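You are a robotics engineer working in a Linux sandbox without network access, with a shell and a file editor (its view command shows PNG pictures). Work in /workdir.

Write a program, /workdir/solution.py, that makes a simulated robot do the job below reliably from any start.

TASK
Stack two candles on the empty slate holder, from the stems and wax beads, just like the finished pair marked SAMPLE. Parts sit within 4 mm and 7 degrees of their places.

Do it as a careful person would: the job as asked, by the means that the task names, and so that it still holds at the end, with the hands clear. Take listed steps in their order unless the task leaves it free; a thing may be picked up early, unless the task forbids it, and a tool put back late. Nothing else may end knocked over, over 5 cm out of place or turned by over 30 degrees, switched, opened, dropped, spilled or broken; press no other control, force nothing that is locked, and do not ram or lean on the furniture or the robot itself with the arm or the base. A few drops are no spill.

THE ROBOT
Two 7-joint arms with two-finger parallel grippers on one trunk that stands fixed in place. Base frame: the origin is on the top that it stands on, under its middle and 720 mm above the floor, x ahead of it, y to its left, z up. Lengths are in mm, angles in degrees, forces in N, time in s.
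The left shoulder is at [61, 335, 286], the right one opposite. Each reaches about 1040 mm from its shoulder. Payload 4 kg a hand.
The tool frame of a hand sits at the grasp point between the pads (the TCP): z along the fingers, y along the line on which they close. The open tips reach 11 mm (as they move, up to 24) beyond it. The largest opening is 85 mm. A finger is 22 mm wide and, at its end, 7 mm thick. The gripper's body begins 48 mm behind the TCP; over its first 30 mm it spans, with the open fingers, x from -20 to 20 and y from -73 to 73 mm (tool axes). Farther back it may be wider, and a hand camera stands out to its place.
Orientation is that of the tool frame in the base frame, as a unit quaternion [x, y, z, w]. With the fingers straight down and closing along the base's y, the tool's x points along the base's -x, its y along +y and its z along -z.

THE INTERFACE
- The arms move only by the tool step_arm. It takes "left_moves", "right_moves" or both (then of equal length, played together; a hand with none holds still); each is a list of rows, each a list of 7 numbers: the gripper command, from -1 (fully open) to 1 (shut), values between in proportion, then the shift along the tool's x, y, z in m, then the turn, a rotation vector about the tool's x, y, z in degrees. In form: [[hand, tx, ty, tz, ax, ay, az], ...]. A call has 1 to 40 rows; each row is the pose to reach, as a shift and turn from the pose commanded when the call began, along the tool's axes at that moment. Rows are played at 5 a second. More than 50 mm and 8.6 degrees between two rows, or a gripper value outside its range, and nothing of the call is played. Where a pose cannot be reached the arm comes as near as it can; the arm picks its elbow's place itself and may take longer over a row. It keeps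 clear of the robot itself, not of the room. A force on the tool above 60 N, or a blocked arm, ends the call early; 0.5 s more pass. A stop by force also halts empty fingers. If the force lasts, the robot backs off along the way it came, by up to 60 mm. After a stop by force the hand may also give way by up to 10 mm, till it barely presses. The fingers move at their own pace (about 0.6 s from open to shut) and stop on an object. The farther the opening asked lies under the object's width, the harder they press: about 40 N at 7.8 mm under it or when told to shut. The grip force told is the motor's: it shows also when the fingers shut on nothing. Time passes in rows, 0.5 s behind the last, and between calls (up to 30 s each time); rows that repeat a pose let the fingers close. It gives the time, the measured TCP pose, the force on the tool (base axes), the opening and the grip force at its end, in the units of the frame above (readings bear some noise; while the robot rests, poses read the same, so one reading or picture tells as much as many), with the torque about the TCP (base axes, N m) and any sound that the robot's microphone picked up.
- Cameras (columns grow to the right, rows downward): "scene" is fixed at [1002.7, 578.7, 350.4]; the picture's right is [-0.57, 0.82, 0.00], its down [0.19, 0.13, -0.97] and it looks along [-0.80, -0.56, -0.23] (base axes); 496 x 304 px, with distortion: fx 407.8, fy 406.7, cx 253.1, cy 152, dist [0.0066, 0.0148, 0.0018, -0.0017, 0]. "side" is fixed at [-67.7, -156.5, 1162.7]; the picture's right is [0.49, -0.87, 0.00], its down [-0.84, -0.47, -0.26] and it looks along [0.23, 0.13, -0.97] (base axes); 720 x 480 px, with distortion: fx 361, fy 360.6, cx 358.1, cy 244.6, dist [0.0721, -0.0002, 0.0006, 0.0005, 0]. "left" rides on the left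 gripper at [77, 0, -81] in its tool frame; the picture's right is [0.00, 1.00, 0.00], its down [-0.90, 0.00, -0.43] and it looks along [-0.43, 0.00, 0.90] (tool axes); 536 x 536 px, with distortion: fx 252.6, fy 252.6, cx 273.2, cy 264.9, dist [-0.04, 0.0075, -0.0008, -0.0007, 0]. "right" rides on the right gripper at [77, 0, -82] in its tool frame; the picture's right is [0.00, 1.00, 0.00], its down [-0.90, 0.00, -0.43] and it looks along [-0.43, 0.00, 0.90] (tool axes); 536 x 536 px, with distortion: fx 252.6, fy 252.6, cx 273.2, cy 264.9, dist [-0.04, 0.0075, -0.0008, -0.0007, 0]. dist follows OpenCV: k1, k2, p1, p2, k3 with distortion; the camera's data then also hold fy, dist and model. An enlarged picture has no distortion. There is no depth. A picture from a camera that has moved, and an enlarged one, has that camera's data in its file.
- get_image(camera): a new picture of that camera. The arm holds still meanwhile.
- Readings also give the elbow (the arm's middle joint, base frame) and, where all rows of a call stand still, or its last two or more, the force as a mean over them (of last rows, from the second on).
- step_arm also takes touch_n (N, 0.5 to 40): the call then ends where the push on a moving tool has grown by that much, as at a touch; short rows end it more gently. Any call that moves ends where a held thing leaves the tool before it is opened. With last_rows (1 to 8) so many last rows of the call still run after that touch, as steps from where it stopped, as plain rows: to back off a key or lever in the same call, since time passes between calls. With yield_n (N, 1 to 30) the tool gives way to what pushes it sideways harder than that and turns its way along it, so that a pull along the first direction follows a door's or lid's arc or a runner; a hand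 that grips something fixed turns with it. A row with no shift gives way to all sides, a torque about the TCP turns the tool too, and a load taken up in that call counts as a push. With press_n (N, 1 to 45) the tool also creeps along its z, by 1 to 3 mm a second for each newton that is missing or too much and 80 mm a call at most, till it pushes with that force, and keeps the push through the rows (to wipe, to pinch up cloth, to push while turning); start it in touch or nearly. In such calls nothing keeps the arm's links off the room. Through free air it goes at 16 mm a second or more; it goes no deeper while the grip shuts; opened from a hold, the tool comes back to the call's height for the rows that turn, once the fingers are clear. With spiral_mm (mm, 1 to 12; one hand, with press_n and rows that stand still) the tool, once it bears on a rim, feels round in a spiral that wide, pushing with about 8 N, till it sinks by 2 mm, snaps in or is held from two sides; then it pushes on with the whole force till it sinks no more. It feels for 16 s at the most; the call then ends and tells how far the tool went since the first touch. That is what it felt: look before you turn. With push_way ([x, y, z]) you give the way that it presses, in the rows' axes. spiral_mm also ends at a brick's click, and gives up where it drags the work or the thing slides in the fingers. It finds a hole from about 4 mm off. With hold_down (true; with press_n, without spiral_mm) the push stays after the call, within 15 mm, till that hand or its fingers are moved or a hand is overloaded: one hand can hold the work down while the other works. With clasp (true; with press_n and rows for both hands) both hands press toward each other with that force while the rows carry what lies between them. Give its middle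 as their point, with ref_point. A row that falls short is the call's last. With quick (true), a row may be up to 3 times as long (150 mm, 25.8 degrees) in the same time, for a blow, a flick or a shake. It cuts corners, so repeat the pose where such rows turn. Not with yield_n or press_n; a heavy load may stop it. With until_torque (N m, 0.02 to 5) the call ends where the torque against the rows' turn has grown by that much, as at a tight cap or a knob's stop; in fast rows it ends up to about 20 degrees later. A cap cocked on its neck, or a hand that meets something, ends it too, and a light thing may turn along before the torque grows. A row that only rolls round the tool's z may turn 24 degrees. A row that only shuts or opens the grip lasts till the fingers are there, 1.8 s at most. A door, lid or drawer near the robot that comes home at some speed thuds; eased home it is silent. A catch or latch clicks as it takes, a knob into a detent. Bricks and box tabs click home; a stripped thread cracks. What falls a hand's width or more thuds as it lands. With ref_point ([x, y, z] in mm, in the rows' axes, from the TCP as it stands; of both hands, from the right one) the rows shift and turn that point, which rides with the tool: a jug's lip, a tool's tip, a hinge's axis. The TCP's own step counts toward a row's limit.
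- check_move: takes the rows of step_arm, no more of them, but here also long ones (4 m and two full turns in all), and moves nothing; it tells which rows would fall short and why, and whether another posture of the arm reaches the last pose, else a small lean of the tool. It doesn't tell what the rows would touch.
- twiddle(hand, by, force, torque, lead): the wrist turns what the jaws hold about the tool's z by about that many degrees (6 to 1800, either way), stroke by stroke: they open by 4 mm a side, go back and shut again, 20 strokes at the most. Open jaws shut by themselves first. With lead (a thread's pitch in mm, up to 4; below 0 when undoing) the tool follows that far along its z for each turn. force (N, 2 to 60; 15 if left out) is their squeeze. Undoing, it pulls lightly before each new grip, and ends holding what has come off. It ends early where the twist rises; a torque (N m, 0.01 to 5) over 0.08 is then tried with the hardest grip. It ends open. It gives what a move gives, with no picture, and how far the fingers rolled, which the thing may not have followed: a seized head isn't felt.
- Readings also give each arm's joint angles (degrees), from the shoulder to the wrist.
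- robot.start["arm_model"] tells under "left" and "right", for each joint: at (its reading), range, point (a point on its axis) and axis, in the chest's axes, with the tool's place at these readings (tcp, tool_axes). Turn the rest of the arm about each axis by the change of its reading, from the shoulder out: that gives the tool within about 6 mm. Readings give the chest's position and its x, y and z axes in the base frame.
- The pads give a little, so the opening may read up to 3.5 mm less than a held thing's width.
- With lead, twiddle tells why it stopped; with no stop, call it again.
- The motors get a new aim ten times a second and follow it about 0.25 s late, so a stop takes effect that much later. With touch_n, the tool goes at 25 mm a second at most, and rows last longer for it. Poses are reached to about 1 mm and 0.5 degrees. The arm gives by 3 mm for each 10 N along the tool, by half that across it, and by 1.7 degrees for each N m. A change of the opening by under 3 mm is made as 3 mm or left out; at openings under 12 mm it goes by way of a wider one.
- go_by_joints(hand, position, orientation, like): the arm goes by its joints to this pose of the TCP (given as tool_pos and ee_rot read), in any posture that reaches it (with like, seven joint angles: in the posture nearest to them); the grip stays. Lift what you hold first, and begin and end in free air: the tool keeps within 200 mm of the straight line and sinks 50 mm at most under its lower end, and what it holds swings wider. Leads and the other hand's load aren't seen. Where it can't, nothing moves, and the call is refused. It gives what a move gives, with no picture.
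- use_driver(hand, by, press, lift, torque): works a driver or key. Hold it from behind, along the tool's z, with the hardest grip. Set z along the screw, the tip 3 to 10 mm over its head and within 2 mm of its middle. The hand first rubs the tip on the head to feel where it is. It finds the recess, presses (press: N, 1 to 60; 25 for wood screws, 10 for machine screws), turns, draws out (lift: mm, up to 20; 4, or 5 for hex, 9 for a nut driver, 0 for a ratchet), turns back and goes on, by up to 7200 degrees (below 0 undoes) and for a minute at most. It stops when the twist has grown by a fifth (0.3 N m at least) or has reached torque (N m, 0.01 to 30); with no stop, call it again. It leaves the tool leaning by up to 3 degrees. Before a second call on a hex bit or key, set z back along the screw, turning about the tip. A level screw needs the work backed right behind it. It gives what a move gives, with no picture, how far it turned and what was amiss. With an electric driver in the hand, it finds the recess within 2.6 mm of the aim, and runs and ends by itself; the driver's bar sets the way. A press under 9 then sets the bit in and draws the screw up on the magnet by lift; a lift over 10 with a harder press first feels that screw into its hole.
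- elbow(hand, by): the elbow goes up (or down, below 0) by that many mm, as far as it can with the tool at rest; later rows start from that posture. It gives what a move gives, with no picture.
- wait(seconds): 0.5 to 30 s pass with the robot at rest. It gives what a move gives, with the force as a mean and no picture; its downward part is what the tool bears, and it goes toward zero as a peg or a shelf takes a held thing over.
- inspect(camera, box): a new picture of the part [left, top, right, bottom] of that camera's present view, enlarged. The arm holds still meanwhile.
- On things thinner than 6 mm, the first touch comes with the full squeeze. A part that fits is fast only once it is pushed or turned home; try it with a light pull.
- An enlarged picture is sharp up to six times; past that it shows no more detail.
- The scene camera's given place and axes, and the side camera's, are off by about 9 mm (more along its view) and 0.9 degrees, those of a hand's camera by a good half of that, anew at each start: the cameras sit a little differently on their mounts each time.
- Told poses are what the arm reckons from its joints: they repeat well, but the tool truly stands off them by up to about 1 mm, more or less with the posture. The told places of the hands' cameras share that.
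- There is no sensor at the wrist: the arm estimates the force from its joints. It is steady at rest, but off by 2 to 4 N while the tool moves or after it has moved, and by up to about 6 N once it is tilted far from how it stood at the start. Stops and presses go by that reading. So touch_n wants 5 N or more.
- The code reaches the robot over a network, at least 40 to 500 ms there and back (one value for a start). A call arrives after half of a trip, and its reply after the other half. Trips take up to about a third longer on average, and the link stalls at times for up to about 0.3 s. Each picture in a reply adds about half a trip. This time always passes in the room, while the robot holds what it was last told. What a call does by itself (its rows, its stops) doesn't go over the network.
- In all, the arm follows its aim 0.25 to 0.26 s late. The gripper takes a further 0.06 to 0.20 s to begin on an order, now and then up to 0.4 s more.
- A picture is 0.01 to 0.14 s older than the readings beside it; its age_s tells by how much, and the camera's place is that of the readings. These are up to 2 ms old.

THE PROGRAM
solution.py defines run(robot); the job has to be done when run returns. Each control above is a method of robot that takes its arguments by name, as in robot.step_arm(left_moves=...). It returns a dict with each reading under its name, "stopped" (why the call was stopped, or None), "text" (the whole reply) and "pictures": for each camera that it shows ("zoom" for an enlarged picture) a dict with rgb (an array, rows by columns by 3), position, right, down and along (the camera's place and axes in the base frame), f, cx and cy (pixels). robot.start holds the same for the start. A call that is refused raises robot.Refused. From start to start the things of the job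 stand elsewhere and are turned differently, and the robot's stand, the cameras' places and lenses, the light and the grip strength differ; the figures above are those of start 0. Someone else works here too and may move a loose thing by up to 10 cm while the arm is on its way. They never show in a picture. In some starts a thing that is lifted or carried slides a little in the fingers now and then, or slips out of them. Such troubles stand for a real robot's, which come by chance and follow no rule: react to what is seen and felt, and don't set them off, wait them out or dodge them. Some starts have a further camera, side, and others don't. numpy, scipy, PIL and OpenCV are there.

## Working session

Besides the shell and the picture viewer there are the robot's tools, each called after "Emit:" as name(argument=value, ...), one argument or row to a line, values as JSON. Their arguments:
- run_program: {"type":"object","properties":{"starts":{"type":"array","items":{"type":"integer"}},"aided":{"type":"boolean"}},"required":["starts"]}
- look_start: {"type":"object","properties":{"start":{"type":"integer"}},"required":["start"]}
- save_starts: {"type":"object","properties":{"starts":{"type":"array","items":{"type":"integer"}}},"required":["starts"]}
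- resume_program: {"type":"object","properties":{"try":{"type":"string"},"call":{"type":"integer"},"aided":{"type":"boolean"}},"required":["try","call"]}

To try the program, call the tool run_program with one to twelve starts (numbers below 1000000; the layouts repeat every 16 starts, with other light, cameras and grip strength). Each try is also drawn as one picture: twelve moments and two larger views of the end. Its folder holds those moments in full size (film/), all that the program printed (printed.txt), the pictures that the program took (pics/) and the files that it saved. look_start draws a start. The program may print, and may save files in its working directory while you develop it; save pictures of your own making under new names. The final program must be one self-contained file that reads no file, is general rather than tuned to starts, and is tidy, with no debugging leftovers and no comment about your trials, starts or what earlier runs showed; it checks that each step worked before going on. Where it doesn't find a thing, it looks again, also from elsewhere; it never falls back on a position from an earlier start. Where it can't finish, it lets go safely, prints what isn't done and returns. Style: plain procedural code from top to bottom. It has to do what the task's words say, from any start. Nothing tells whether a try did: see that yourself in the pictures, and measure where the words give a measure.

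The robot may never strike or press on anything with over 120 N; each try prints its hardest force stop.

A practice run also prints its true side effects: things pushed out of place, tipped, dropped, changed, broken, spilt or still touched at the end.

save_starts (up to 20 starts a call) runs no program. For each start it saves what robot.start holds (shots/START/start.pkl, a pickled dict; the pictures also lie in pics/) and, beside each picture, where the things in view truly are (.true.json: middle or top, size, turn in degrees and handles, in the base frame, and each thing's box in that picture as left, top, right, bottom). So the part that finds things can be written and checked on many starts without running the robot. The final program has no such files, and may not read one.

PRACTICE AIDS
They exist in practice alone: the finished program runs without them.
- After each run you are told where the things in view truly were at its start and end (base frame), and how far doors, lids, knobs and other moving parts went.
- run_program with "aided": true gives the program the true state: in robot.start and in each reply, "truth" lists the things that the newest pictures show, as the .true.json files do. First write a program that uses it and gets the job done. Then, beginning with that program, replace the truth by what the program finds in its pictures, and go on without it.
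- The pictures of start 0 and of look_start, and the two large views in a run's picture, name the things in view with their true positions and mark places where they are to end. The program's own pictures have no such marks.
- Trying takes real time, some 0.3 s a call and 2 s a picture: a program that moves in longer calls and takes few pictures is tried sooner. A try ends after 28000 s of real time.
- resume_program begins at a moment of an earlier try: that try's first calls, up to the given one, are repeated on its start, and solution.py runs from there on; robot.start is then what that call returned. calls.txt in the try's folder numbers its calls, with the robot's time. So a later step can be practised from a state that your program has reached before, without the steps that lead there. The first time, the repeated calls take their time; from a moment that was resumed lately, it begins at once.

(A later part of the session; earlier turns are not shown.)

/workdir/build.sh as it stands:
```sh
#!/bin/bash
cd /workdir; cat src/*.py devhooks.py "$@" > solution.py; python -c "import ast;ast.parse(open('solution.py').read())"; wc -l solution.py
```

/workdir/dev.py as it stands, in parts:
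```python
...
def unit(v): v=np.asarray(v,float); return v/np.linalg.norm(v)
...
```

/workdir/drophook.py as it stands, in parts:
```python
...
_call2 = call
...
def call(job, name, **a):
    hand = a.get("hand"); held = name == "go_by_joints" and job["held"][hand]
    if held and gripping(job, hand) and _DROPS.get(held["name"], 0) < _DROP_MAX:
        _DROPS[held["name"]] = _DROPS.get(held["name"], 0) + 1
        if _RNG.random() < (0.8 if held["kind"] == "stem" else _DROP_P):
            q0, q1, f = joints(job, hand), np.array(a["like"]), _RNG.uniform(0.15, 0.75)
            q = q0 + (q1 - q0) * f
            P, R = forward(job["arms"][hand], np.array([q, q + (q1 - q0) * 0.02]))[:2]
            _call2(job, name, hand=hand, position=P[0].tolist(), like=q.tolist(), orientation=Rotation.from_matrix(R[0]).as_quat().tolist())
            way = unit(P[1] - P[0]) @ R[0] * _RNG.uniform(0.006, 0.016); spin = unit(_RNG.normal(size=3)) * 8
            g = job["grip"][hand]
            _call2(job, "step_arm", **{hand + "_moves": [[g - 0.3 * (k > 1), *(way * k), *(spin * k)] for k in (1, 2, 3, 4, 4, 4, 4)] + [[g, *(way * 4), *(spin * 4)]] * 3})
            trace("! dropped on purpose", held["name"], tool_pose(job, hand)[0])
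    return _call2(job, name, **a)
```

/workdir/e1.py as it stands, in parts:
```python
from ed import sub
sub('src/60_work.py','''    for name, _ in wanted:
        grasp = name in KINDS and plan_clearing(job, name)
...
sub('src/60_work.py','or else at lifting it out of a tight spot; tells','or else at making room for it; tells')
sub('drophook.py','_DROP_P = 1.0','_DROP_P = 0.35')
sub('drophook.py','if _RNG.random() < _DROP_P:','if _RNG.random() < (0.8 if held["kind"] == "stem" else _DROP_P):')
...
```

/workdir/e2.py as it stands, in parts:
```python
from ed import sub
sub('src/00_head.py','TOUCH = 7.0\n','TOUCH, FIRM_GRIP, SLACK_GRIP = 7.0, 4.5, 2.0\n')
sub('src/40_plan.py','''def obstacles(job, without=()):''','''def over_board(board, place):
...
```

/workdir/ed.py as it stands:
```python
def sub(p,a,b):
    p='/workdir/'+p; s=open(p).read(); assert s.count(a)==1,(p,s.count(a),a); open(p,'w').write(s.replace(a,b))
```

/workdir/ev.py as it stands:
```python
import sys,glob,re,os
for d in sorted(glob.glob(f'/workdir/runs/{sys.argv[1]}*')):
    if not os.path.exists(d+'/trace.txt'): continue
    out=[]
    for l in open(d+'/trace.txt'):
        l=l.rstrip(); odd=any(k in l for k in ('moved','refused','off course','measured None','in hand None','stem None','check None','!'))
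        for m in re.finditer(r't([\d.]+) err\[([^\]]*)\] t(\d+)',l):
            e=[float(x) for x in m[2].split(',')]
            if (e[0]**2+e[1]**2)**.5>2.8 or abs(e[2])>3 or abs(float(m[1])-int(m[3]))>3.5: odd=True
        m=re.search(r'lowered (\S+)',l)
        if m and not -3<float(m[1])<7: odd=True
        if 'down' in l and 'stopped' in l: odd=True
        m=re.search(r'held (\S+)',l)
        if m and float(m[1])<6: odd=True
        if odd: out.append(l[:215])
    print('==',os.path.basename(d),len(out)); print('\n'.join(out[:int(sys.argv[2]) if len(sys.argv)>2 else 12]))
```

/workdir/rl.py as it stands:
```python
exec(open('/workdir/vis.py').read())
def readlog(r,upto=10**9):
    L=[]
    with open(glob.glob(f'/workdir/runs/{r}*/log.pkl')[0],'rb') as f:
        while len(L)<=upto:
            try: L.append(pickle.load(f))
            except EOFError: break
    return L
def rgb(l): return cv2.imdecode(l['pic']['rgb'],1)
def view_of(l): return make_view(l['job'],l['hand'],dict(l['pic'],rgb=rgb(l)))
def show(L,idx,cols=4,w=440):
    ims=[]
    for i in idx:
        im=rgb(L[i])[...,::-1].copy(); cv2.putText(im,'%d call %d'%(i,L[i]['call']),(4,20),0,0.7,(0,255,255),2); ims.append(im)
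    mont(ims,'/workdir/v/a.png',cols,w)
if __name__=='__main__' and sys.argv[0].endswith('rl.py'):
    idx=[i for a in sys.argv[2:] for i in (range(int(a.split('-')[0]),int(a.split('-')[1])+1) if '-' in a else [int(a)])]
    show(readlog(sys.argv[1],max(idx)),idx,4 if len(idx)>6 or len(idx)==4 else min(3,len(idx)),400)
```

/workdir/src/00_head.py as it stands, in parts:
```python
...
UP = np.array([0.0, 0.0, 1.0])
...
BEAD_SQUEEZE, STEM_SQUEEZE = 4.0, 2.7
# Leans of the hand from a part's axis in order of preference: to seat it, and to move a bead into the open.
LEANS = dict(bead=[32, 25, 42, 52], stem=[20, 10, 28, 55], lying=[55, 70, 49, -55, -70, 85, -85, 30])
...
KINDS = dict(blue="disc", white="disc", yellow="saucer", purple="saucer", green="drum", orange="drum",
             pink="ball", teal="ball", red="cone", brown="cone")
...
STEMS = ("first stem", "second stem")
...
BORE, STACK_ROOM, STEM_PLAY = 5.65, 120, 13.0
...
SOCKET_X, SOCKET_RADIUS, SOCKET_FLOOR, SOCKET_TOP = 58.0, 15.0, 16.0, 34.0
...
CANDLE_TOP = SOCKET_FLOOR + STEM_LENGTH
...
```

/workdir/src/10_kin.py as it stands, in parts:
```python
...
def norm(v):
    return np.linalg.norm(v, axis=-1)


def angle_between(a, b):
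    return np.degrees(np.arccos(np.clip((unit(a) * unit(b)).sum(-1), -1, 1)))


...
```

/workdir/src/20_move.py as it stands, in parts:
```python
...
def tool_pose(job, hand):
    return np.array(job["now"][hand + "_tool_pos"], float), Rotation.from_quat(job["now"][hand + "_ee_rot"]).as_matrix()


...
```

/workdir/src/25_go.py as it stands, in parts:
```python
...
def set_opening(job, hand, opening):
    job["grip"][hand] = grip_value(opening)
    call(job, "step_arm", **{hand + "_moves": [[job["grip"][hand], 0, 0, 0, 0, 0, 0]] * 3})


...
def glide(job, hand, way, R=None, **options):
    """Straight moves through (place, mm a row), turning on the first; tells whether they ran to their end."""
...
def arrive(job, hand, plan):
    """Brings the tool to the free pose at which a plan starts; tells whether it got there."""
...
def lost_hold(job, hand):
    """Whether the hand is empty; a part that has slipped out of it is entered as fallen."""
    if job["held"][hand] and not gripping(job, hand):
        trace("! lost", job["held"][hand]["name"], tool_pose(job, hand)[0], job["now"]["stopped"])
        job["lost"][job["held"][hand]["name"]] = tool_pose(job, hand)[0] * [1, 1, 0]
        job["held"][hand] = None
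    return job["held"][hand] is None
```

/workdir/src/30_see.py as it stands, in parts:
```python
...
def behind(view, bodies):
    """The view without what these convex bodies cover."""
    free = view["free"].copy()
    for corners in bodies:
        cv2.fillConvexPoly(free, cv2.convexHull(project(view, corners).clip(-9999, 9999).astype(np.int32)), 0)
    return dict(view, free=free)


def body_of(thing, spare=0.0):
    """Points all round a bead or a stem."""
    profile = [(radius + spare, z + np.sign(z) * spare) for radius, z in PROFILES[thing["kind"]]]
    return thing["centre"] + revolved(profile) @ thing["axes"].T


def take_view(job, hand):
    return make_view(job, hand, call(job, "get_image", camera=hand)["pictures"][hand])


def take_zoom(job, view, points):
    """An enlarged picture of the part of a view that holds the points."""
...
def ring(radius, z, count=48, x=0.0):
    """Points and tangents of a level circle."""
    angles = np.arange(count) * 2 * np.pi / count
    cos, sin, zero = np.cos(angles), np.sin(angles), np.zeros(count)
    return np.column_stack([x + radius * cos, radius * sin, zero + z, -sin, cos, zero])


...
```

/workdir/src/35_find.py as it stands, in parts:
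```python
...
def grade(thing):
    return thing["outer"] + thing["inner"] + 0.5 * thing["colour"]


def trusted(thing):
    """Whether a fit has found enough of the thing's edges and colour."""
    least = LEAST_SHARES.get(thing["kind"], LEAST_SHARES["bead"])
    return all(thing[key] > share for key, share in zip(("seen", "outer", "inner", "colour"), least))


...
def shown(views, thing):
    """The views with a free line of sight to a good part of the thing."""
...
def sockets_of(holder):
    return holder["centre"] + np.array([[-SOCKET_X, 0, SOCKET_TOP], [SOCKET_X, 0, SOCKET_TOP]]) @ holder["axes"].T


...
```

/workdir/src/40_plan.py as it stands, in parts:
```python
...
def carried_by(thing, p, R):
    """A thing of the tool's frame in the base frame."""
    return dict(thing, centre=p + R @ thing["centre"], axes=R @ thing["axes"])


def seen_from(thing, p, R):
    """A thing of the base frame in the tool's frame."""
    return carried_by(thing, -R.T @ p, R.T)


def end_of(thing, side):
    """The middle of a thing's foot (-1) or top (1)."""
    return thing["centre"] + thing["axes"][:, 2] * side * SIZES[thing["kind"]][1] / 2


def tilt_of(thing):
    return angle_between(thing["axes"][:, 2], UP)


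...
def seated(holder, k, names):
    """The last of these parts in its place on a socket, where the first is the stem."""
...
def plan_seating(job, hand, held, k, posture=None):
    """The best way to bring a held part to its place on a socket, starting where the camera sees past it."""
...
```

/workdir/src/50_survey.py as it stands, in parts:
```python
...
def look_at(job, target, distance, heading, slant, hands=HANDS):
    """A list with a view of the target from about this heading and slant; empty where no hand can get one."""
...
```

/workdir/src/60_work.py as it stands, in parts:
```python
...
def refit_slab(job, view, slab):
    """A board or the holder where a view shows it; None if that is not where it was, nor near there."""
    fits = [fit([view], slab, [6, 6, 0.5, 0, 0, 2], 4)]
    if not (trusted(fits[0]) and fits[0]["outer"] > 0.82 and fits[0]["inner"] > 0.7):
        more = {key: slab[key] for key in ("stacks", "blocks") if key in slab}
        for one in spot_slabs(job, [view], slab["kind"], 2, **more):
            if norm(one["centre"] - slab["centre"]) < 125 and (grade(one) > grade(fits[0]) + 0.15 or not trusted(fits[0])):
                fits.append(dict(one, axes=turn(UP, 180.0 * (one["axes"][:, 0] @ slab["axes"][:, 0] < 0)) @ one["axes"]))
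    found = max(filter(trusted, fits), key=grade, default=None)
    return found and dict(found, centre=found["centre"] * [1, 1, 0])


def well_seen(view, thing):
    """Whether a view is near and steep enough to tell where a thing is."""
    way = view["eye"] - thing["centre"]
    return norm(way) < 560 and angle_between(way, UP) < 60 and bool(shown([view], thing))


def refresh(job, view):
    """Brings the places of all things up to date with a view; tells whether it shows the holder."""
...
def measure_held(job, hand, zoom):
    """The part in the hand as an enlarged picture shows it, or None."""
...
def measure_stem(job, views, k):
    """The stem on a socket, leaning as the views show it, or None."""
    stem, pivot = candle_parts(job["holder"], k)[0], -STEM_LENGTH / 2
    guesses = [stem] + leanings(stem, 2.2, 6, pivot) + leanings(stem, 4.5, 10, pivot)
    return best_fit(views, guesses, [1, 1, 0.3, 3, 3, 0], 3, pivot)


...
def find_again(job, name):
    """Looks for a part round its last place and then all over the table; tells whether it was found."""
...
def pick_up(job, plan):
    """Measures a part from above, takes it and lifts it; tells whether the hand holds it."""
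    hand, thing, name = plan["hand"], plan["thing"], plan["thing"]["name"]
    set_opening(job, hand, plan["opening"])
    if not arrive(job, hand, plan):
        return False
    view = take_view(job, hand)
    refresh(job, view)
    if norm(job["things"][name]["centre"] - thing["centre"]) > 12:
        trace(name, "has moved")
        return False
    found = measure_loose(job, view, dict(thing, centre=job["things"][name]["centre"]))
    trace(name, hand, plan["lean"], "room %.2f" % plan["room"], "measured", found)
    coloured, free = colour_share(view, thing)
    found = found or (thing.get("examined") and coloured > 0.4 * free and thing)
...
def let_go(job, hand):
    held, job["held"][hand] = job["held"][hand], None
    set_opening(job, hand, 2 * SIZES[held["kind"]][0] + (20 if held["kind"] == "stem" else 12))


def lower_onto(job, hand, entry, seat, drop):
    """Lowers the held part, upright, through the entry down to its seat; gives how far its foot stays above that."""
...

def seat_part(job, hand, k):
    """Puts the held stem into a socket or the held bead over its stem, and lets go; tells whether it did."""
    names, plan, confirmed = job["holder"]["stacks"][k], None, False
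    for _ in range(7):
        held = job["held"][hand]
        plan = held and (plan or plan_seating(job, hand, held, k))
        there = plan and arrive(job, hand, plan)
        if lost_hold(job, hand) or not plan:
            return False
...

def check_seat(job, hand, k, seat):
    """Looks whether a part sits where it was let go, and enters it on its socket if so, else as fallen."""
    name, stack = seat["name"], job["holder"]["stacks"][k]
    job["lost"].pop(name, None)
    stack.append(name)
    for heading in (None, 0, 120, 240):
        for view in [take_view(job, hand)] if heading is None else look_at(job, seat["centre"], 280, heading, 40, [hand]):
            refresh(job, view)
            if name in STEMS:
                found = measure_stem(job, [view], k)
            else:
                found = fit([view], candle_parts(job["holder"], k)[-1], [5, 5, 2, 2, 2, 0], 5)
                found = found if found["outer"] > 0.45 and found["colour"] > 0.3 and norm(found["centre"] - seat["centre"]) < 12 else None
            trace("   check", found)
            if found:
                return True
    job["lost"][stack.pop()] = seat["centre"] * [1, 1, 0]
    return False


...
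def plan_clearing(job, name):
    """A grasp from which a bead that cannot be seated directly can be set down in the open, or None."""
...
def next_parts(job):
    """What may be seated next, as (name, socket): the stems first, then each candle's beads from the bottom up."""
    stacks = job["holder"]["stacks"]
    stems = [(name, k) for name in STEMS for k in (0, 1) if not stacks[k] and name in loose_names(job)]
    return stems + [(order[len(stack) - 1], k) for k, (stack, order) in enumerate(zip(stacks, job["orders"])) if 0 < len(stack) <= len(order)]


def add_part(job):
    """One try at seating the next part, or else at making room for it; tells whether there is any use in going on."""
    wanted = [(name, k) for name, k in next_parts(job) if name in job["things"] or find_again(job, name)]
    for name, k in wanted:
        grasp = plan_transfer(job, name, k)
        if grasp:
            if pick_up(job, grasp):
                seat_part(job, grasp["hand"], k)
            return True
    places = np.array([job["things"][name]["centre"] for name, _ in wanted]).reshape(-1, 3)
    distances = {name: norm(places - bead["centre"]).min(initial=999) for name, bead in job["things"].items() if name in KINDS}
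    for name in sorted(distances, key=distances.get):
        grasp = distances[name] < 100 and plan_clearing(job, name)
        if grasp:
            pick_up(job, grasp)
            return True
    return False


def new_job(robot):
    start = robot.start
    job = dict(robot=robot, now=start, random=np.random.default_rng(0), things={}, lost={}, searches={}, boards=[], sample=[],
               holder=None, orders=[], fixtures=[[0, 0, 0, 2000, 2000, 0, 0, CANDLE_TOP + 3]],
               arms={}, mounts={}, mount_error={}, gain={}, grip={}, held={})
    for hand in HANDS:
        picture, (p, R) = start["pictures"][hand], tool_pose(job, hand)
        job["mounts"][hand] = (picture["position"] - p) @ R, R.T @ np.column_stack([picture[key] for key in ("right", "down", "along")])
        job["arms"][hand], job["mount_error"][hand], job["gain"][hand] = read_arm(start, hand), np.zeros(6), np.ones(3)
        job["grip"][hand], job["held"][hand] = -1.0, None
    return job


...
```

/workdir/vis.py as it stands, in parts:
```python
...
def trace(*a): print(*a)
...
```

View /workdir/v/a.png

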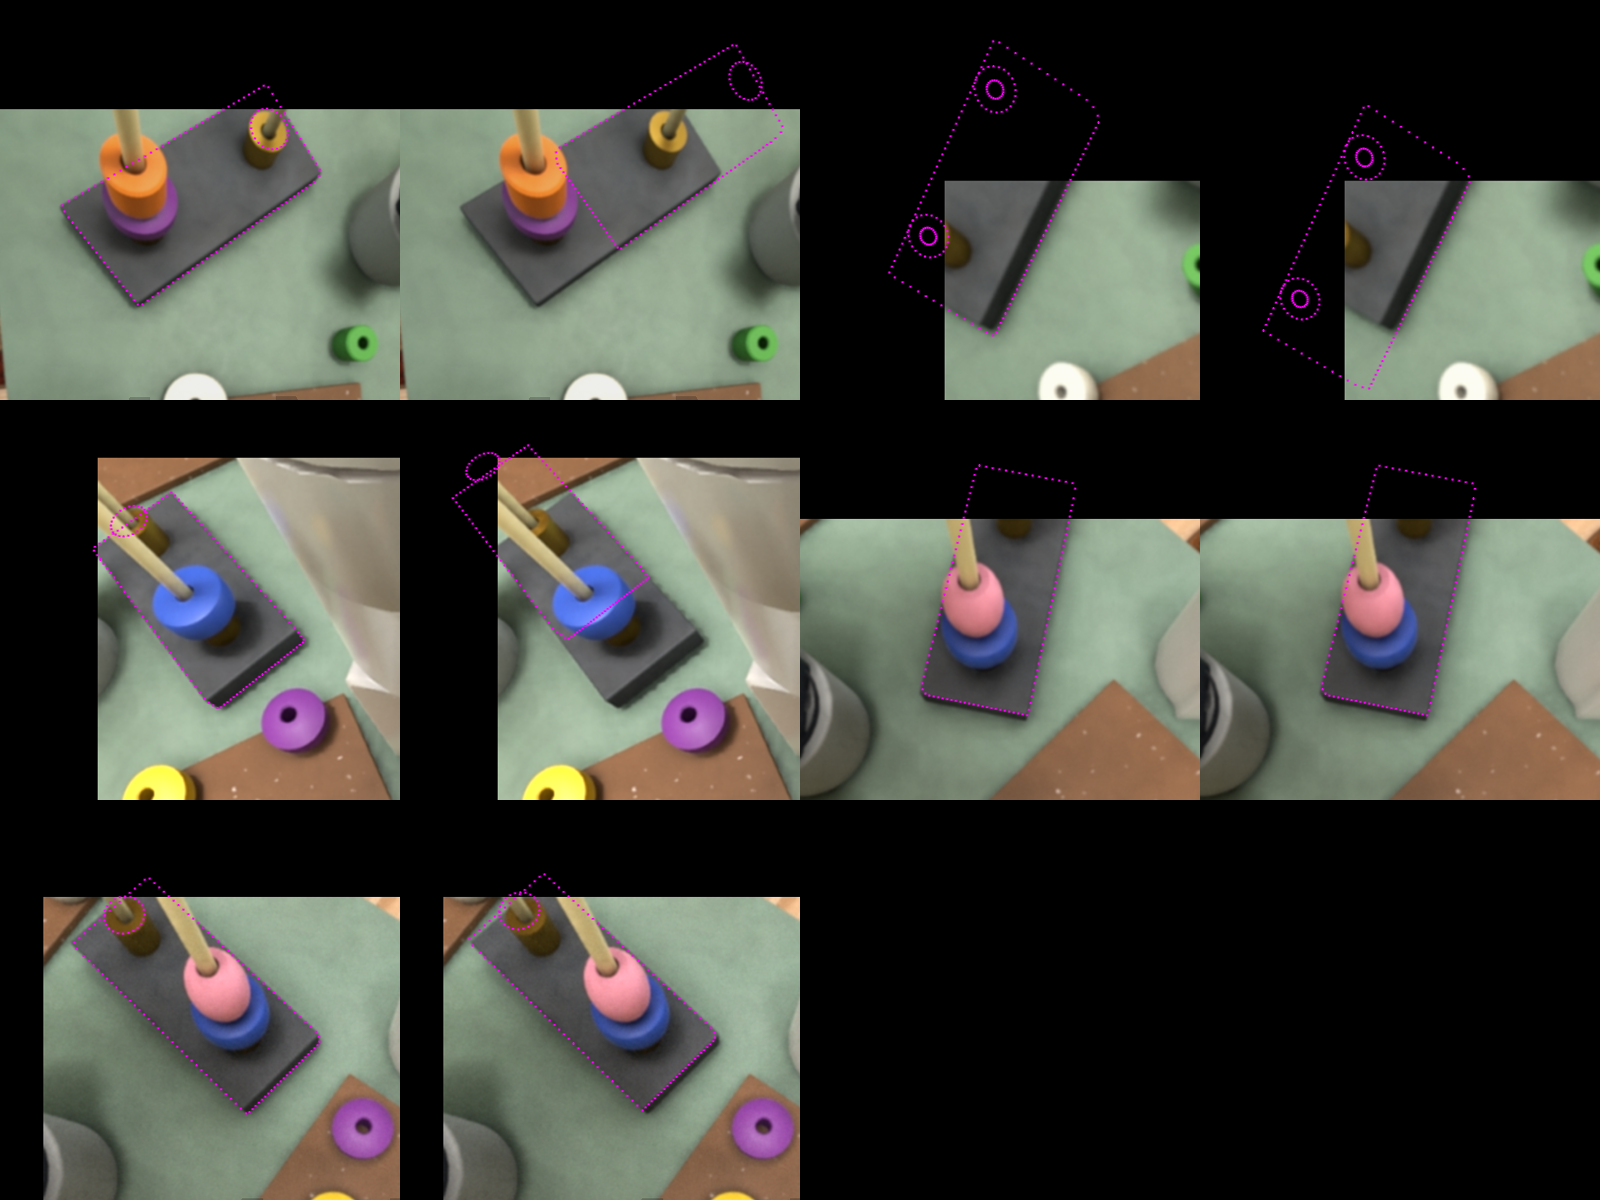

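```bash
cd /workdir && python - <<'E'
from ed import sub
sub('src/60_work.py','''            if norm(one["centre"] - slab["centre"]) < 125 and (grade(one) > grade(fits[0]) + 0.15 or not trusted(fits[0])):
''','''            clearer = one["seen"] > 0.5 and one["outer"] > max(fits[0]["outer"] + 0.05, 0.65) and grade(one) > grade(fits[0]) + 0.1
            if clearer and norm(one["centre"] - slab["centre"]) < 125:
''')
sub('src/60_work.py','''    """Whether a view is near and steep enough to tell where a thing is."""
    way = view["eye"] - thing["centre"]
    return norm(way) < 560 and angle_between(way, UP) < 60 and bool(shown([view], thing))
''','''    """Whether a thing is near enough, far enough below and far enough within a view to tell where it is."""
    way = thing["centre"] - view["eye"]
    return norm(way) < 560 and angle_between(way, -UP) < 60 and angle_between(way, view["axes"][:, 2]) < 40 and bool(shown([view], thing))
''')
E
cat > t13.py <<'E'
exec(open('rl.py').read().split("if __name__")[0])
rows=[]; rng=np.random.default_rng(0)
for r in sys.argv[1:]:
  for i,l in enumerate(readlog(r)):
    T=[t for t in l['truth'] if 'holder' in t['name']]; j=l['job']; h=j['holder']
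    if not T or l['name']!='get_image' or not j.get('orders'): continue
    v=view_of(l); t=np.append(T[0]['centre'][:2],0); held=j['held'][l['hand']]
    if held: v=behind(v,[body_of(carried_by(held,*tool_pose(j,l['hand'])),2)])
    g=dict(h,centre=t)
    if not well_seen(v,g):
        if held: print(r,i,'not seen while seating',angle_between(t-v['eye'],v['axes'][:,2]))
        continue
    row=[]; t0=time.process_time()
    for d in (np.zeros(3),g['axes'][:,0]*12*rng.choice([-1,1]),g['axes'][:,0]*45*rng.choice([-1,1]),unit(rng.normal(size=3)*[1,1,0])*70):
        f=refit_slab(j,v,dict(g,centre=t+d)); row.append(norm((f['centre']-t)[:2]) if f else -1)
    rows.append(row)
    if row[0]>3.2 or held and not (0<min(row) and max(row)<4): print(r,i,np.round(row,1),sum(map(len,h['stacks'])),bool(held))
R=np.array(rows); print(len(R))
for k in range(4): print('none %.2f ok %.2f wrong %.2f'%((R[:,k]<0).mean(),((R[:,k]>=0)&(R[:,k]<4)).mean(),(R[:,k]>=4).mean()))
E
(time python t13.py 018_start0 018_start1) & python t13.py 018_start3 018_start6 > /tmp/o1; wait; cat /tmp/o1
```

```text
018_start0 37 [ 0.3 13.2 46.3 -1. ] 4 True
018_start0 42 [ 0.5 12.7 43.  -1. ] 5 True
018_start0 47 [ 0.5 12.3 -1.  -1. ] 6 True
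018_start1 19 [ 1. -1. -1. -1.] 1 True
018_start1 50 [ 0.8 -1.  -1.  -1. ] 7 True
018_start1 59 [ 5.   9.5 38.4 -1. ] 9 False
018_start1 66 [ 1.  13.5 45.7 -1. ] 10 True
018_start1 71 [ 0.4 12.2 -1.  -1. ] 11 True
53
none 0.04 ok 0.94 wrong 0.02
none 0.08 ok 0.81 wrong 0.11
none 0.11 ok 0.81 wrong 0.08
none 0.19 ok 0.81 wrong 0.00
018_start3 29 [ 2.5 15.9 49.3 -1. ] 3 True
018_start3 34 [ 1.3  9.8 44.4 -1. ] 4 True
018_start3 39 [ 1.3 13.  44.6 -1. ] 5 True
018_start3 49 [ 0.8 -1.  42.7 -1. ] 7 True
018_start6 28 [ 0.9 10.9 41.  -1. ] 3 True
018_start6 33 [ 1.1 11.3 -1.  -1. ] 4 True
018_start6 38 [ 1.2 10.2 -1.  -1. ] 5 True
018_start6 43 [ 1.3 11.4 -1.  -1. ] 6 True
53
none 0.04 ok 0.96 wrong 0.00
none 0.04 ok 0.75 wrong 0.21
none 0.08 ok 0.75 wrong 0.17
none 0.19 ok 0.77 wrong 0.04
real	1m20.710s
user	1m19.970s
sys	0m0.201s
```

```bash
cd /workdir && python - <<'E'
from ed import sub
s=open('src/60_work.py').read()
a=s.index('def seat_part'); b=s.index('def check_seat')
s=s[:a]+'''def entry_region(job, k):
    """Points round the place where the next part enters at a socket: its mouth, or the tip of its stem."""
    return sockets_of(job["holder"])[k] + ring(STEM_PLAY + 6, CANDLE_TOP - SOCKET_TOP if job["holder"]["stacks"][k] else 0)[:, :3]


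def measure_entry(job, views, k, holder_shown):
    """A list with the place where the next part enters at a socket; empty if the views do not show it."""
    if not job["holder"]["stacks"][k]:
        return [sockets_of(job["holder"])[k]] if holder_shown else []
    stem = measure_stem(job, views, k)
    trace("   stem", stem)
    return [end_of(stem, 1)] if stem else []


def look_for_entry(job, hand, k):
    """The same as seen from farther off, where the hand hides less of the holder."""
    for heading in job["random"].permutation([0, 120, 240]):
        for view in look_at(job, job["holder"]["centre"] + UP * 40, 380, heading, 20, [hand]):
            cover = [body_of(carried_by(job["held"][hand], *tool_pose(job, hand)), 2)]
            if refresh(job, behind(view, cover)):
                zoom = take_zoom(job, view, entry_region(job, k))
                entries = measure_entry(job, [behind(view, cover), behind(zoom, cover)], k, True)
                if entries:
                    return entries
    return []


def seat_part(job, hand, k):
    """Puts the held stem into a socket or the held bead over its stem, and lets go; tells whether it did."""
    names, plan, seen_before, misses = job["holder"]["stacks"][k], None, [], 0
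    for attempt in range(len(PROBES)):
        held = job["held"][hand]
        plan = held and (plan or plan_seating(job, hand, held, k))
        there = plan and arrive(job, hand, plan)
        if lost_hold(job, hand) or not plan:
            return False
        if not there:
            plan = None
            continue
        view, (p, R), socket = take_view(job, hand), tool_pose(job, hand), sockets_of(job["holder"])[k]
        holder_shown = refresh(job, behind(view, [body_of(carried_by(held, p, R), 2)]))
        if norm(sockets_of(job["holder"])[k] - socket) > 5:
            trace("   holder has moved", holder_shown, job["holder"])
            plan, seen_before = None, []
            continue
        zoom = take_zoom(job, view, np.vstack([body_of(carried_by(held, p, R), 6), entry_region(job, k)]))
        found = measure_held(job, hand, zoom)
        trace("   in hand", found, "socket", sockets_of(job["holder"])[k], holder_shown, "drop", plan["drop"])
        part = found or carried_by(held, p, R)
        job["held"][hand], cover = seen_from(part, p, R), [body_of(part, 1)]
        entries = measure_entry(job, [behind(view, cover), behind(zoom, cover)], k, holder_shown) or seen_before
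        if not entries:
            seen_before = look_for_entry(job, hand, k)
        if not entries or tilt_of(part) > 12 or (not found and attempt < 2):
            plan = None
            continue
        seat = seated(job["holder"], k, names + [held["name"]])
        above = lower_onto(job, hand, entries[0] + [*PROBES[misses], 0], seat, plan["drop"])
        trace("   lowered", above, job["now"]["stopped"])
        home = not lost_hold(job, hand) and above < max(plan["drop"] + 5, CANDLE_TOP - end_of(seat, -1)[2] - 35 if names else 0)
        if home:
            let_go(job, hand)
        clear = plan["start"] + UP * (0 if names or not home else 30)
        glide(job, hand, [(np.append(tool_pose(job, hand)[0][:2], clear[2]), 11), (clear, 14)])
        if job["held"][hand] is None:
            return check_seat(job, hand, k, seat)
        misses += 1
    return False


'''+s[b:]
open('src/60_work.py','w').write(s)
sub('src/00_head.py','''# Leans of the hand from''','''# After a miss, a part is tried again a little to one side.
PROBES = [(0, 0), (0, 0), (2.5, 0), (-1.2, 2.2), (-1.2, -2.2), (-2.5, 0), (1.2, 2.2), (1.2, -2.2)]
TRIES_PER_PART = 7
# Leans of the hand from''')
sub('src/60_work.py','''    wanted = [(name, k) for name, k in next_parts(job) if name in job["things"] or find_again(job, name)]
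''','''    wanted = [(name, k) for name, k in next_parts(job) if job["tries"][name] and (name in job["things"] or find_again(job, name))]
''')
sub('src/60_work.py','''        grasp = distances[name] < 100 and plan_clearing(job, name)''','''        grasp = distances[name] < 100 and job["tries"][name] > 2 and plan_clearing(job, name)''')
sub('src/60_work.py','''    set_opening(job, hand, plan["opening"])
    if not arrive(job, hand, plan):
        return False
    view = take_view''','''    job["tries"][name] -= 1
    set_opening(job, hand, plan["opening"])
    if not arrive(job, hand, plan):
        return False
    view = take_view''')
sub('src/60_work.py','''               arms={}, mounts={}''','''               tries=dict.fromkeys((*STEMS, *KINDS), TRIES_PER_PART), arms={}, mounts={}''')
sub('drophook.py','''+ [[g, *(way * 4), *(spin * 4)]] * 3})
''','''})
            _call2(job, "step_arm", **{hand + "_moves": [[g, 0, 0, 0, 0, 0, 0]] * 3})
''')
E
sed -n '/^def lower_onto/,/^def entry_region/p' src/60_work.py
```

```text
def lower_onto(job, hand, entry, seat, drop):
    """Lowers the held part, upright, through the entry down to its seat; gives how far its foot stays above that."""
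    held, (_, R) = job["held"][hand], tool_pose(job, hand)
    R = Rotation.align_vectors([UP], [R @ held["axes"][:, 2]])[0].as_matrix() @ R
    foot, goal = R @ end_of(held, -1), end_of(seat, -1)
    if held["kind"] == "stem":
        ways = [(entry - UP * 6, 1.5), (goal - UP * 3, 2)]
    else:
        centred = np.append(goal[:2], entry[2] - 30)
        ways = [(entry - UP * 21, 2.2), (centred, 3), (goal + UP * min(drop + 6, centred[2] - goal[2]), 12), (goal + UP * drop, 2)]
    if glide(job, hand, [(entry + UP * 8 - foot, 9)], R) and not lost_hold(job, hand):
        glide(job, hand, [(place - foot, step) for place, step in ways], R, touch_n=TOUCH)
    above = (tool_pose(job, hand)[0] + foot - goal)[2]
    if drop + 4 < above < entry[2] - goal[2] - (8 if held["kind"] == "stem" else 24) and not lost_hold(job, hand):
        glide(job, hand, [(goal + UP * drop - foot, 3)], R, touch_n=TOUCH + 3)
        above = (tool_pose(job, hand)[0] + foot - goal)[2]
    return above


def entry_region(job, k):
```

```bash
cd /workdir && python - <<'E'
from ed import sub
sub('src/60_work.py','''            cover = [body_of(carried_by(job["held"][hand], *tool_pose(job, hand)), 2)]
            if refresh(job, behind(view, cover)):
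                zoom = take_zoom(job, view, entry_region(job, k))
                entries = measure_entry(job, [behind(view, cover), behind(zoom, cover)], k, True)
''','''            if refresh(job, past_held(job, view)):
                zoom = take_zoom(job, view, entry_region(job, k))
                entries = measure_entry(job, [past_held(job, view), past_held(job, zoom)], k, True)
''')
sub('src/60_work.py','''refresh(job, behind(view, [body_of(carried_by(held, p, R), 2)]))''','''refresh(job, past_held(job, view))''')
sub('src/60_work.py','''        job["held"][hand], cover = seen_from(part, p, R), [body_of(part, 1)]
        entries = measure_entry(job, [behind(view, cover), behind(zoom, cover)], k, holder_shown) or seen_before
''','''        job["held"][hand] = seen_from(part, p, R)
        entries = measure_entry(job, [past_held(job, view), past_held(job, zoom)], k, holder_shown) or seen_before
''')
sub('src/60_work.py','''def entry_region(job, k):''','''def past_held(job, view):
    """A fresh view without what the part in that hand covers."""
    held = job["held"][view["hand"]]
    return behind(view, [body_of(carried_by(held, *tool_pose(job, view["hand"])), 1.3)] if held else [])


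def entry_region(job, k):''')
E
./build.sh drophook.py && python -m pyflakes solution.py 2>/dev/null | head
```

```text
1817 solution.py
```

Emit:
run_program(
  starts=[10,12,14,15],
  aided=true,
)

```text
start 10: the program ran to its end; ended at 2016 s after 768 calls; force stops 0; side effects: none; picture: runs/027_start10/film.png
truly, at the start (base frame, mm): slate holder middle [183.0, -11.0, 17.0], turned 51.0 degrees; wax stem middle [-109.0, -233.0, 79.0], turned 135.0 degrees; wax stem middle [383.0, 250.0, 79.0], turned 133.0 degrees; blue wax bead middle [466.0, 292.0, 8.0], turned -112.0 degrees; pink wax bead middle [-104.0, -353.0, 14.0], turned 60.0 degrees; yellow wax bead middle [47.0, -117.0, 16.0], turned 151.0 degrees; green wax bead middle [216.0, 244.0, 11.0], turned -114.0 degrees; red wax bead middle [-13.0, -272.0, 19.0], turned 133.0 degrees; purple wax bead middle [131.0, -186.0, 12.0], turned -51.0 degrees; orange wax bead middle [187.0, 146.0, 11.0], turned 52.0 degrees; white wax bead middle [342.0, 55.0, 14.0], turned -157.0 degrees; teal wax bead middle [-155.0, -205.0, 14.0], turned 21.0 degrees; brown wax bead middle [412.0, 116.0, 19.0], turned 48.0 degrees; right bead board middle [353.0, 163.0, 15.0], turned 43.0 degrees
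truly, at the end (base frame, mm): slate holder middle [183.0, -11.0, 17.0], turned 51.0 degrees; wax stem middle [219.0, 33.0, 89.0], turned 71.0 degrees; wax stem middle [146.0, -56.0, 89.0], turned 81.0 degrees; blue wax bead middle [146.0, -57.0, 42.0], turned -81.0 degrees; pink wax bead middle [146.0, -56.0, 64.0], turned -76.0 degrees; yellow wax bead middle [146.0, -56.0, 88.0], turned 178.0 degrees; green wax bead middle [146.0, -56.0, 109.0], turned -80.0 degrees; red wax bead middle [147.0, -55.0, 133.0], turned -62.0 degrees; purple wax bead middle [219.0, 33.0, 44.0], turned -106.0 degrees; orange wax bead middle [219.0, 33.0, 65.0], turned 75.0 degrees; white wax bead middle [219.0, 33.0, 84.0], turned -120.0 degrees; teal wax bead middle [219.0, 33.0, 106.0], turned -93.0 degrees; brown wax bead middle [219.0, 33.0, 133.0], turned 101.0 degrees
The sample shows, from the bottom up: [['blue', 'pink', 'yellow', 'green', 'red'], ['purple', 'orange', 'white', 'teal', 'brown']]
Both candles are stacked.
TRUTH n 12 worst off 1.2 tilt 1 z [42, 44, 64, 65, 84, 88, 89, 89, 106, 109, 133, 133]

start 12: the program ran to its end; ended at 1575 s after 690 calls; force stops 0; side effects: none; picture: runs/027_start12/film.png
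truly, at the start (base frame, mm): slate holder middle [36.0, -158.0, 17.0], turned -128.0 degrees; wax stem middle [-250.0, -375.0, 79.0], turned 135.0 degrees; wax stem middle [258.0, 111.0, 79.0], turned 137.0 degrees; blue wax bead middle [322.0, 81.0, 14.0], turned -16.0 degrees; pink wax bead middle [-208.0, -546.0, 14.0], turned -26.0 degrees; yellow wax bead middle [-180.0, -235.0, 13.0], turned -99.0 degrees; green wax bead middle [160.0, 143.0, 11.0], turned -163.0 degrees; red wax bead middle [-165.0, -399.0, 19.0], turned -44.0 degrees; purple wax bead middle [-75.0, -318.0, 16.0], turned 135.0 degrees; orange wax bead middle [78.0, 106.0, 11.0], turned -46.0 degrees; white wax bead middle [153.0, -9.0, 14.0], turned 49.0 degrees; teal wax bead middle [-317.0, -410.0, 14.0], turned 38.0 degrees; brown wax bead middle [199.0, -51.0, 19.0], turned -32.0 degrees; right bead board middle [234.0, 22.0, 15.0], turned 47.0 degrees
truly, at the end (base frame, mm): slate holder middle [36.0, -158.0, 17.0], turned -128.0 degrees; wax stem middle [1.0, -205.0, 89.0], turned -4.0 degrees; wax stem middle [72.0, -113.0, 89.0], turned -122.0 degrees; blue wax bead middle [0.0, -204.0, 42.0], turned 159.0 degrees; pink wax bead middle [1.0, -204.0, 64.0], turned 11.0 degrees; yellow wax bead middle [1.0, -204.0, 88.0], turned 96.0 degrees; green wax bead middle [1.0, -205.0, 109.0], turned -65.0 degrees; red wax bead middle [2.0, -206.0, 133.0], turned -71.0 degrees; purple wax bead middle [71.0, -113.0, 44.0], turned -9.0 degrees; orange wax bead middle [71.0, -113.0, 65.0], turned -25.0 degrees; white wax bead middle [72.0, -113.0, 84.0], turned 51.0 degrees; teal wax bead middle [71.0, -114.0, 106.0], turned -7.0 degrees; brown wax bead middle [71.0, -113.0, 133.0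], turned -73.0 degrees
The sample shows, from the bottom up: [['blue', 'pink', 'yellow', 'green', 'red'], ['purple', 'orange', 'white', 'teal', 'brown']]
Both candles are stacked.
TRUTH n 12 worst off 2.9 tilt 1 z [42, 44, 64, 65, 84, 88, 89, 89, 106, 109, 133, 133]

start 14: the program ran to its end; ended at 1445 s after 602 calls; force stops 0; side effects: none; picture: runs/027_start14/film.png
truly, at the start (base frame, mm): slate holder middle [28.0, -176.0, 17.0], turned 41.0 degrees; wax stem middle [-250.0, -375.0, 79.0], turned 135.0 degrees; wax stem middle [233.0, 109.0, 79.0], turned 135.0 degrees; blue wax bead middle [377.0, 45.0, 8.0], turned -106.0 degrees; pink wax bead middle [-84.0, -462.0, 14.0], turned -179.0 degrees; yellow wax bead middle [-162.0, -221.0, 13.0], turned -69.0 degrees; green wax bead middle [157.0, 103.0, 14.0], turned -49.0 degrees; red wax bead middle [-248.0, -493.0, 13.0], turned -61.0 degrees; purple wax bead middle [-74.0, -353.0, 16.0], turned -82.0 degrees; orange wax bead middle [96.0, 86.0, 11.0], turned -25.0 degrees; white wax bead middle [189.0, -119.0, 12.0], turned 83.0 degrees; teal wax bead middle [-308.0, -295.0, 14.0], turned -100.0 degrees; brown wax bead middle [228.0, 28.0, 19.0], turned 167.0 degrees; right bead board middle [205.0, 21.0, 15.0], turned 45.0 degrees
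truly, at the end (base frame, mm): slate holder middle [28.0, -175.0, 17.0], turned 41.0 degrees; wax stem middle [-16.0, -213.0, 89.0], turned 6.0 degrees; wax stem middle [71.0, -138.0, 89.0], turned -143.0 degrees; blue wax bead middle [-17.0, -213.0, 42.0], turned 36.0 degrees; pink wax bead middle [-15.0, -213.0, 64.0], turned 115.0 degrees; yellow wax bead middle [-16.0, -213.0, 88.0], turned 14.0 degrees; green wax bead middle [63.0, 10.0, 16.0], turned -121.0 degrees; red wax bead middle [-248.0, -493.0, 13.0], turned -61.0 degrees; purple wax bead middle [71.0, -137.0, 44.0], turned 159.0 degrees; orange wax bead middle [72.0, -138.0, 65.0], turned 26.0 degrees; white wax bead middle [71.0, -138.0, 84.0], turned 65.0 degrees; teal wax bead middle [71.0, -137.0, 106.0], turned 37.0 degrees; brown wax bead middle [71.0, -139.0, 133.0], turned 174.0 degrees
The sample shows, from the bottom up: [['blue', 'pink', 'yellow', 'green', 'red'], ['purple', 'orange', 'white', 'teal', 'brown']]
Not done, these parts are not seated: green, red
TRUTH n 12 worst off 363.7 tilt 90 z [13, 16, 42, 44, 64, 65, 84, 88, 89, 89, 106, 133]

start 15: the program ran to its end; ended at 1609 s after 673 calls; force stops 0; side effects: none; picture: runs/027_start15/film.png
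truly, at the start (base frame, mm): slate holder middle [127.0, -95.0, 17.0], turned 47.0 degrees; wax stem middle [-180.0, -304.0, 79.0], turned 135.0 degrees; wax stem middle [308.0, 215.0, 79.0], turned 136.0 degrees; blue wax bead middle [397.0, 55.0, 8.0], turned 77.0 degrees; pink wax bead middle [-86.0, -483.0, 14.0], turned 2.0 degrees; yellow wax bead middle [-91.0, -150.0, 13.0], turned -35.0 degrees; green wax bead middle [193.0, 134.0, 17.0], turned -118.0 degrees; red wax bead middle [-152.0, -421.0, 13.0], turned 49.0 degrees; purple wax bead middle [10.0, -219.0, 16.0], turned 135.0 degrees; orange wax bead middle [103.0, 37.0, 11.0], turned 134.0 degrees; white wax bead middle [254.0, 39.0, 14.0], turned 136.0 degrees; teal wax bead middle [-191.0, -201.0, 14.0], turned -157.0 degrees; brown wax bead middle [291.0, 95.0, 19.0], turned 42.0 degrees; right bead board middle [281.0, 127.0, 15.0], turned 46.0 degrees
truly, at the end (base frame, mm): slate holder middle [127.0, -95.0, 17.0], turned 47.0 degrees; wax stem middle [87.0, -138.0, 89.0], turned 21.0 degrees; wax stem middle [166.0, -53.0, 89.0], turned -49.0 degrees; blue wax bead middle [88.0, -139.0, 42.0], turned 52.0 degrees; pink wax bead middle [87.0, -138.0, 64.0], turned 103.0 degrees; yellow wax bead middle [87.0, -138.0, 88.0], turned -173.0 degrees; green wax bead middle [88.0, -139.0, 109.0], turned -104.0 degrees; red wax bead middle [87.0, -138.0, 133.0], turned -94.0 degrees; purple wax bead middle [166.0, -52.0, 44.0], turned 96.0 degrees; orange wax bead middle [166.0, -52.0, 65.0], turned 133.0 degrees; white wax bead middle [165.0, -53.0, 84.0], turned 136.0 degrees; teal wax bead middle [165.0, -53.0, 106.0], turned 152.0 degrees; brown wax bead middle [167.0, -53.0, 133.0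], turned 55.0 degrees
The sample shows, from the bottom up: [['blue', 'pink', 'yellow', 'green', 'red'], ['purple', 'orange', 'white', 'teal', 'brown']]
Both candles are stacked.
TRUTH n 12 worst off 1.7 tilt 180 z [42, 44, 64, 65, 84, 88, 89, 89, 106, 109, 133, 133]
```

```bash
cd /workdir && python ev.py 027 40 | cut -c1-200 | grep -v "dropped on purpose"
```

```text
== 027_start10 30
[53|13|182] ! lost first stem [8.8, -183.9, 192.2] None
[61|14|208] off course None [89.0, -1.0, 25.0, 125.0, 26.0, 91.0, 21.0] [43.6, 0.1, -20.4, 124.2, 25.5, 90.9, 22.1]
[73|16|228] ! examined <[-40.0, -160.0, 10.0] t90.0 err[11.0, -5.0, -1.0] t90 >
[107|24|340] ! examined <[585.0, 455.0, 10.0] t90.0 err[202.0, 205.0, -69.0] t0 >
[129|32|386] ! examined <[-10.0, -422.5, 10.0] t90.0 err[41.0, -267.5, -1.0] t90 >
[155|37|462] off course stopped (left hand): the arm was blocked; the commanded pose is now the measured one [62.0, -21.0, -14.0, 23.0, 24.0, 19.0, 145.0] [57.6, -18.9, -10.9, 32.0, 23.9, 37.1, 145.5]
[167|39|484] ! examined <[-115.0, -562.5, 10.0] t90.0 err[-64.0, -407.5, -1.0] t90 >
[195|48|566] ! examined <[-37.5, -437.5, 10.0] t90.0 err[13.5, -282.5, -1.0] t90 >
[213|55|614] ! examined <[-50.0, 520.0, 10.0] t90.0 err[-433.0, 270.0, -69.0] t0 >
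[254|63|737] ! examined <[-40.0, -160.0, 10.0] t90.0 err[11.0, -5.0, -1.0] t90 > <[-52.1, -154.6, 10.9] t90.1 err[-1.1, 0.4, -0.1] t90 1.00/0.96/0.88/1.00>
[299|74|850] ! lost second stem [349.6, 75.6, 184.2] None
[323|81|931] ! examined <[407.5, 160.0, 10.0] t90.0 err[-3.5, -3.0, -1.0] t90 > <[411.2, 163.0, 11.0] t90.0 err[0.2, -0.0, 0.0] t90 0.98/0.97/0.85/1.00>
[376|95|1078] refused it found no way there; nothing moved [82.0, 26.0, -51.0, 47.0, 33.0, 73.0, 45.0]
[415|102|1178] ! lost yellow [128.2, -177.9, 162.8] None
[435|109|1218] ! examined <[105.0, -140.0, 15.0] t0.0 err[-2.0, -1.0, 4.0] t3 > <[106.8, -138.5, 10.7] t3.3 err[-0.2, 0.5, -0.3] t3 1.00/0.96/0.90/1.00>
[471|116|1302] ! lost green [321.1, 2.5, 224.5] None
[500|123|1390] ! examined <[240.0, 195.0, 15.0] t0.0 err[1.0, -1.0, 4.0] t0 > <[239.8, 196.0, 11.0] t0.1 err[0.8, 0.0, 0.0] t0 1.00/0.98/0.90/1.00>
[542|130|1485] ! lost red [12.6, -206.8, 193.8] None
[560|137|1526] ! examined <[-10.0, -235.0, 15.0] t0.0 err[-2.0, -1.0, -4.0] t0 > <[-8.4, -234.2, 19.1] t0.4 err[-0.4, -0.2, 0.1] t0 1.00/0.83/0.94/1.00>
[606|144|1627] ! lost purple [220.3, -123.6, 128.6] None
[631|151|1690] ! examined <[192.5, -135.0, 15.0] t0.0 err[-1.5, -1.0, 5.0] t0 > <[194.3, -134.1, 10.1] t0.3 err[0.3, -0.1, 0.1] t0 1.00/0.97/0.87/1.00>
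[678|163|1791] ! lost white [267.2, 62.7, 199.5] None
[706|170|1876] ! examined <[282.5, 70.0, 15.0] t0.0 err[0.5, 0.0, 1.0] t0 > <[282.1, 70.3, 14.0] t0.0 err[0.1, 0.3, 0.0] t0 1.00/0.89/0.91/0.98>Traceback (most recent call last):
  File "/workdir/ev.py", line 14, in <module>
    if m and float(m[1])<6: odd=True
             ~~~~~^^^^^^
ValueError: could not convert string to float: 'thing'
```

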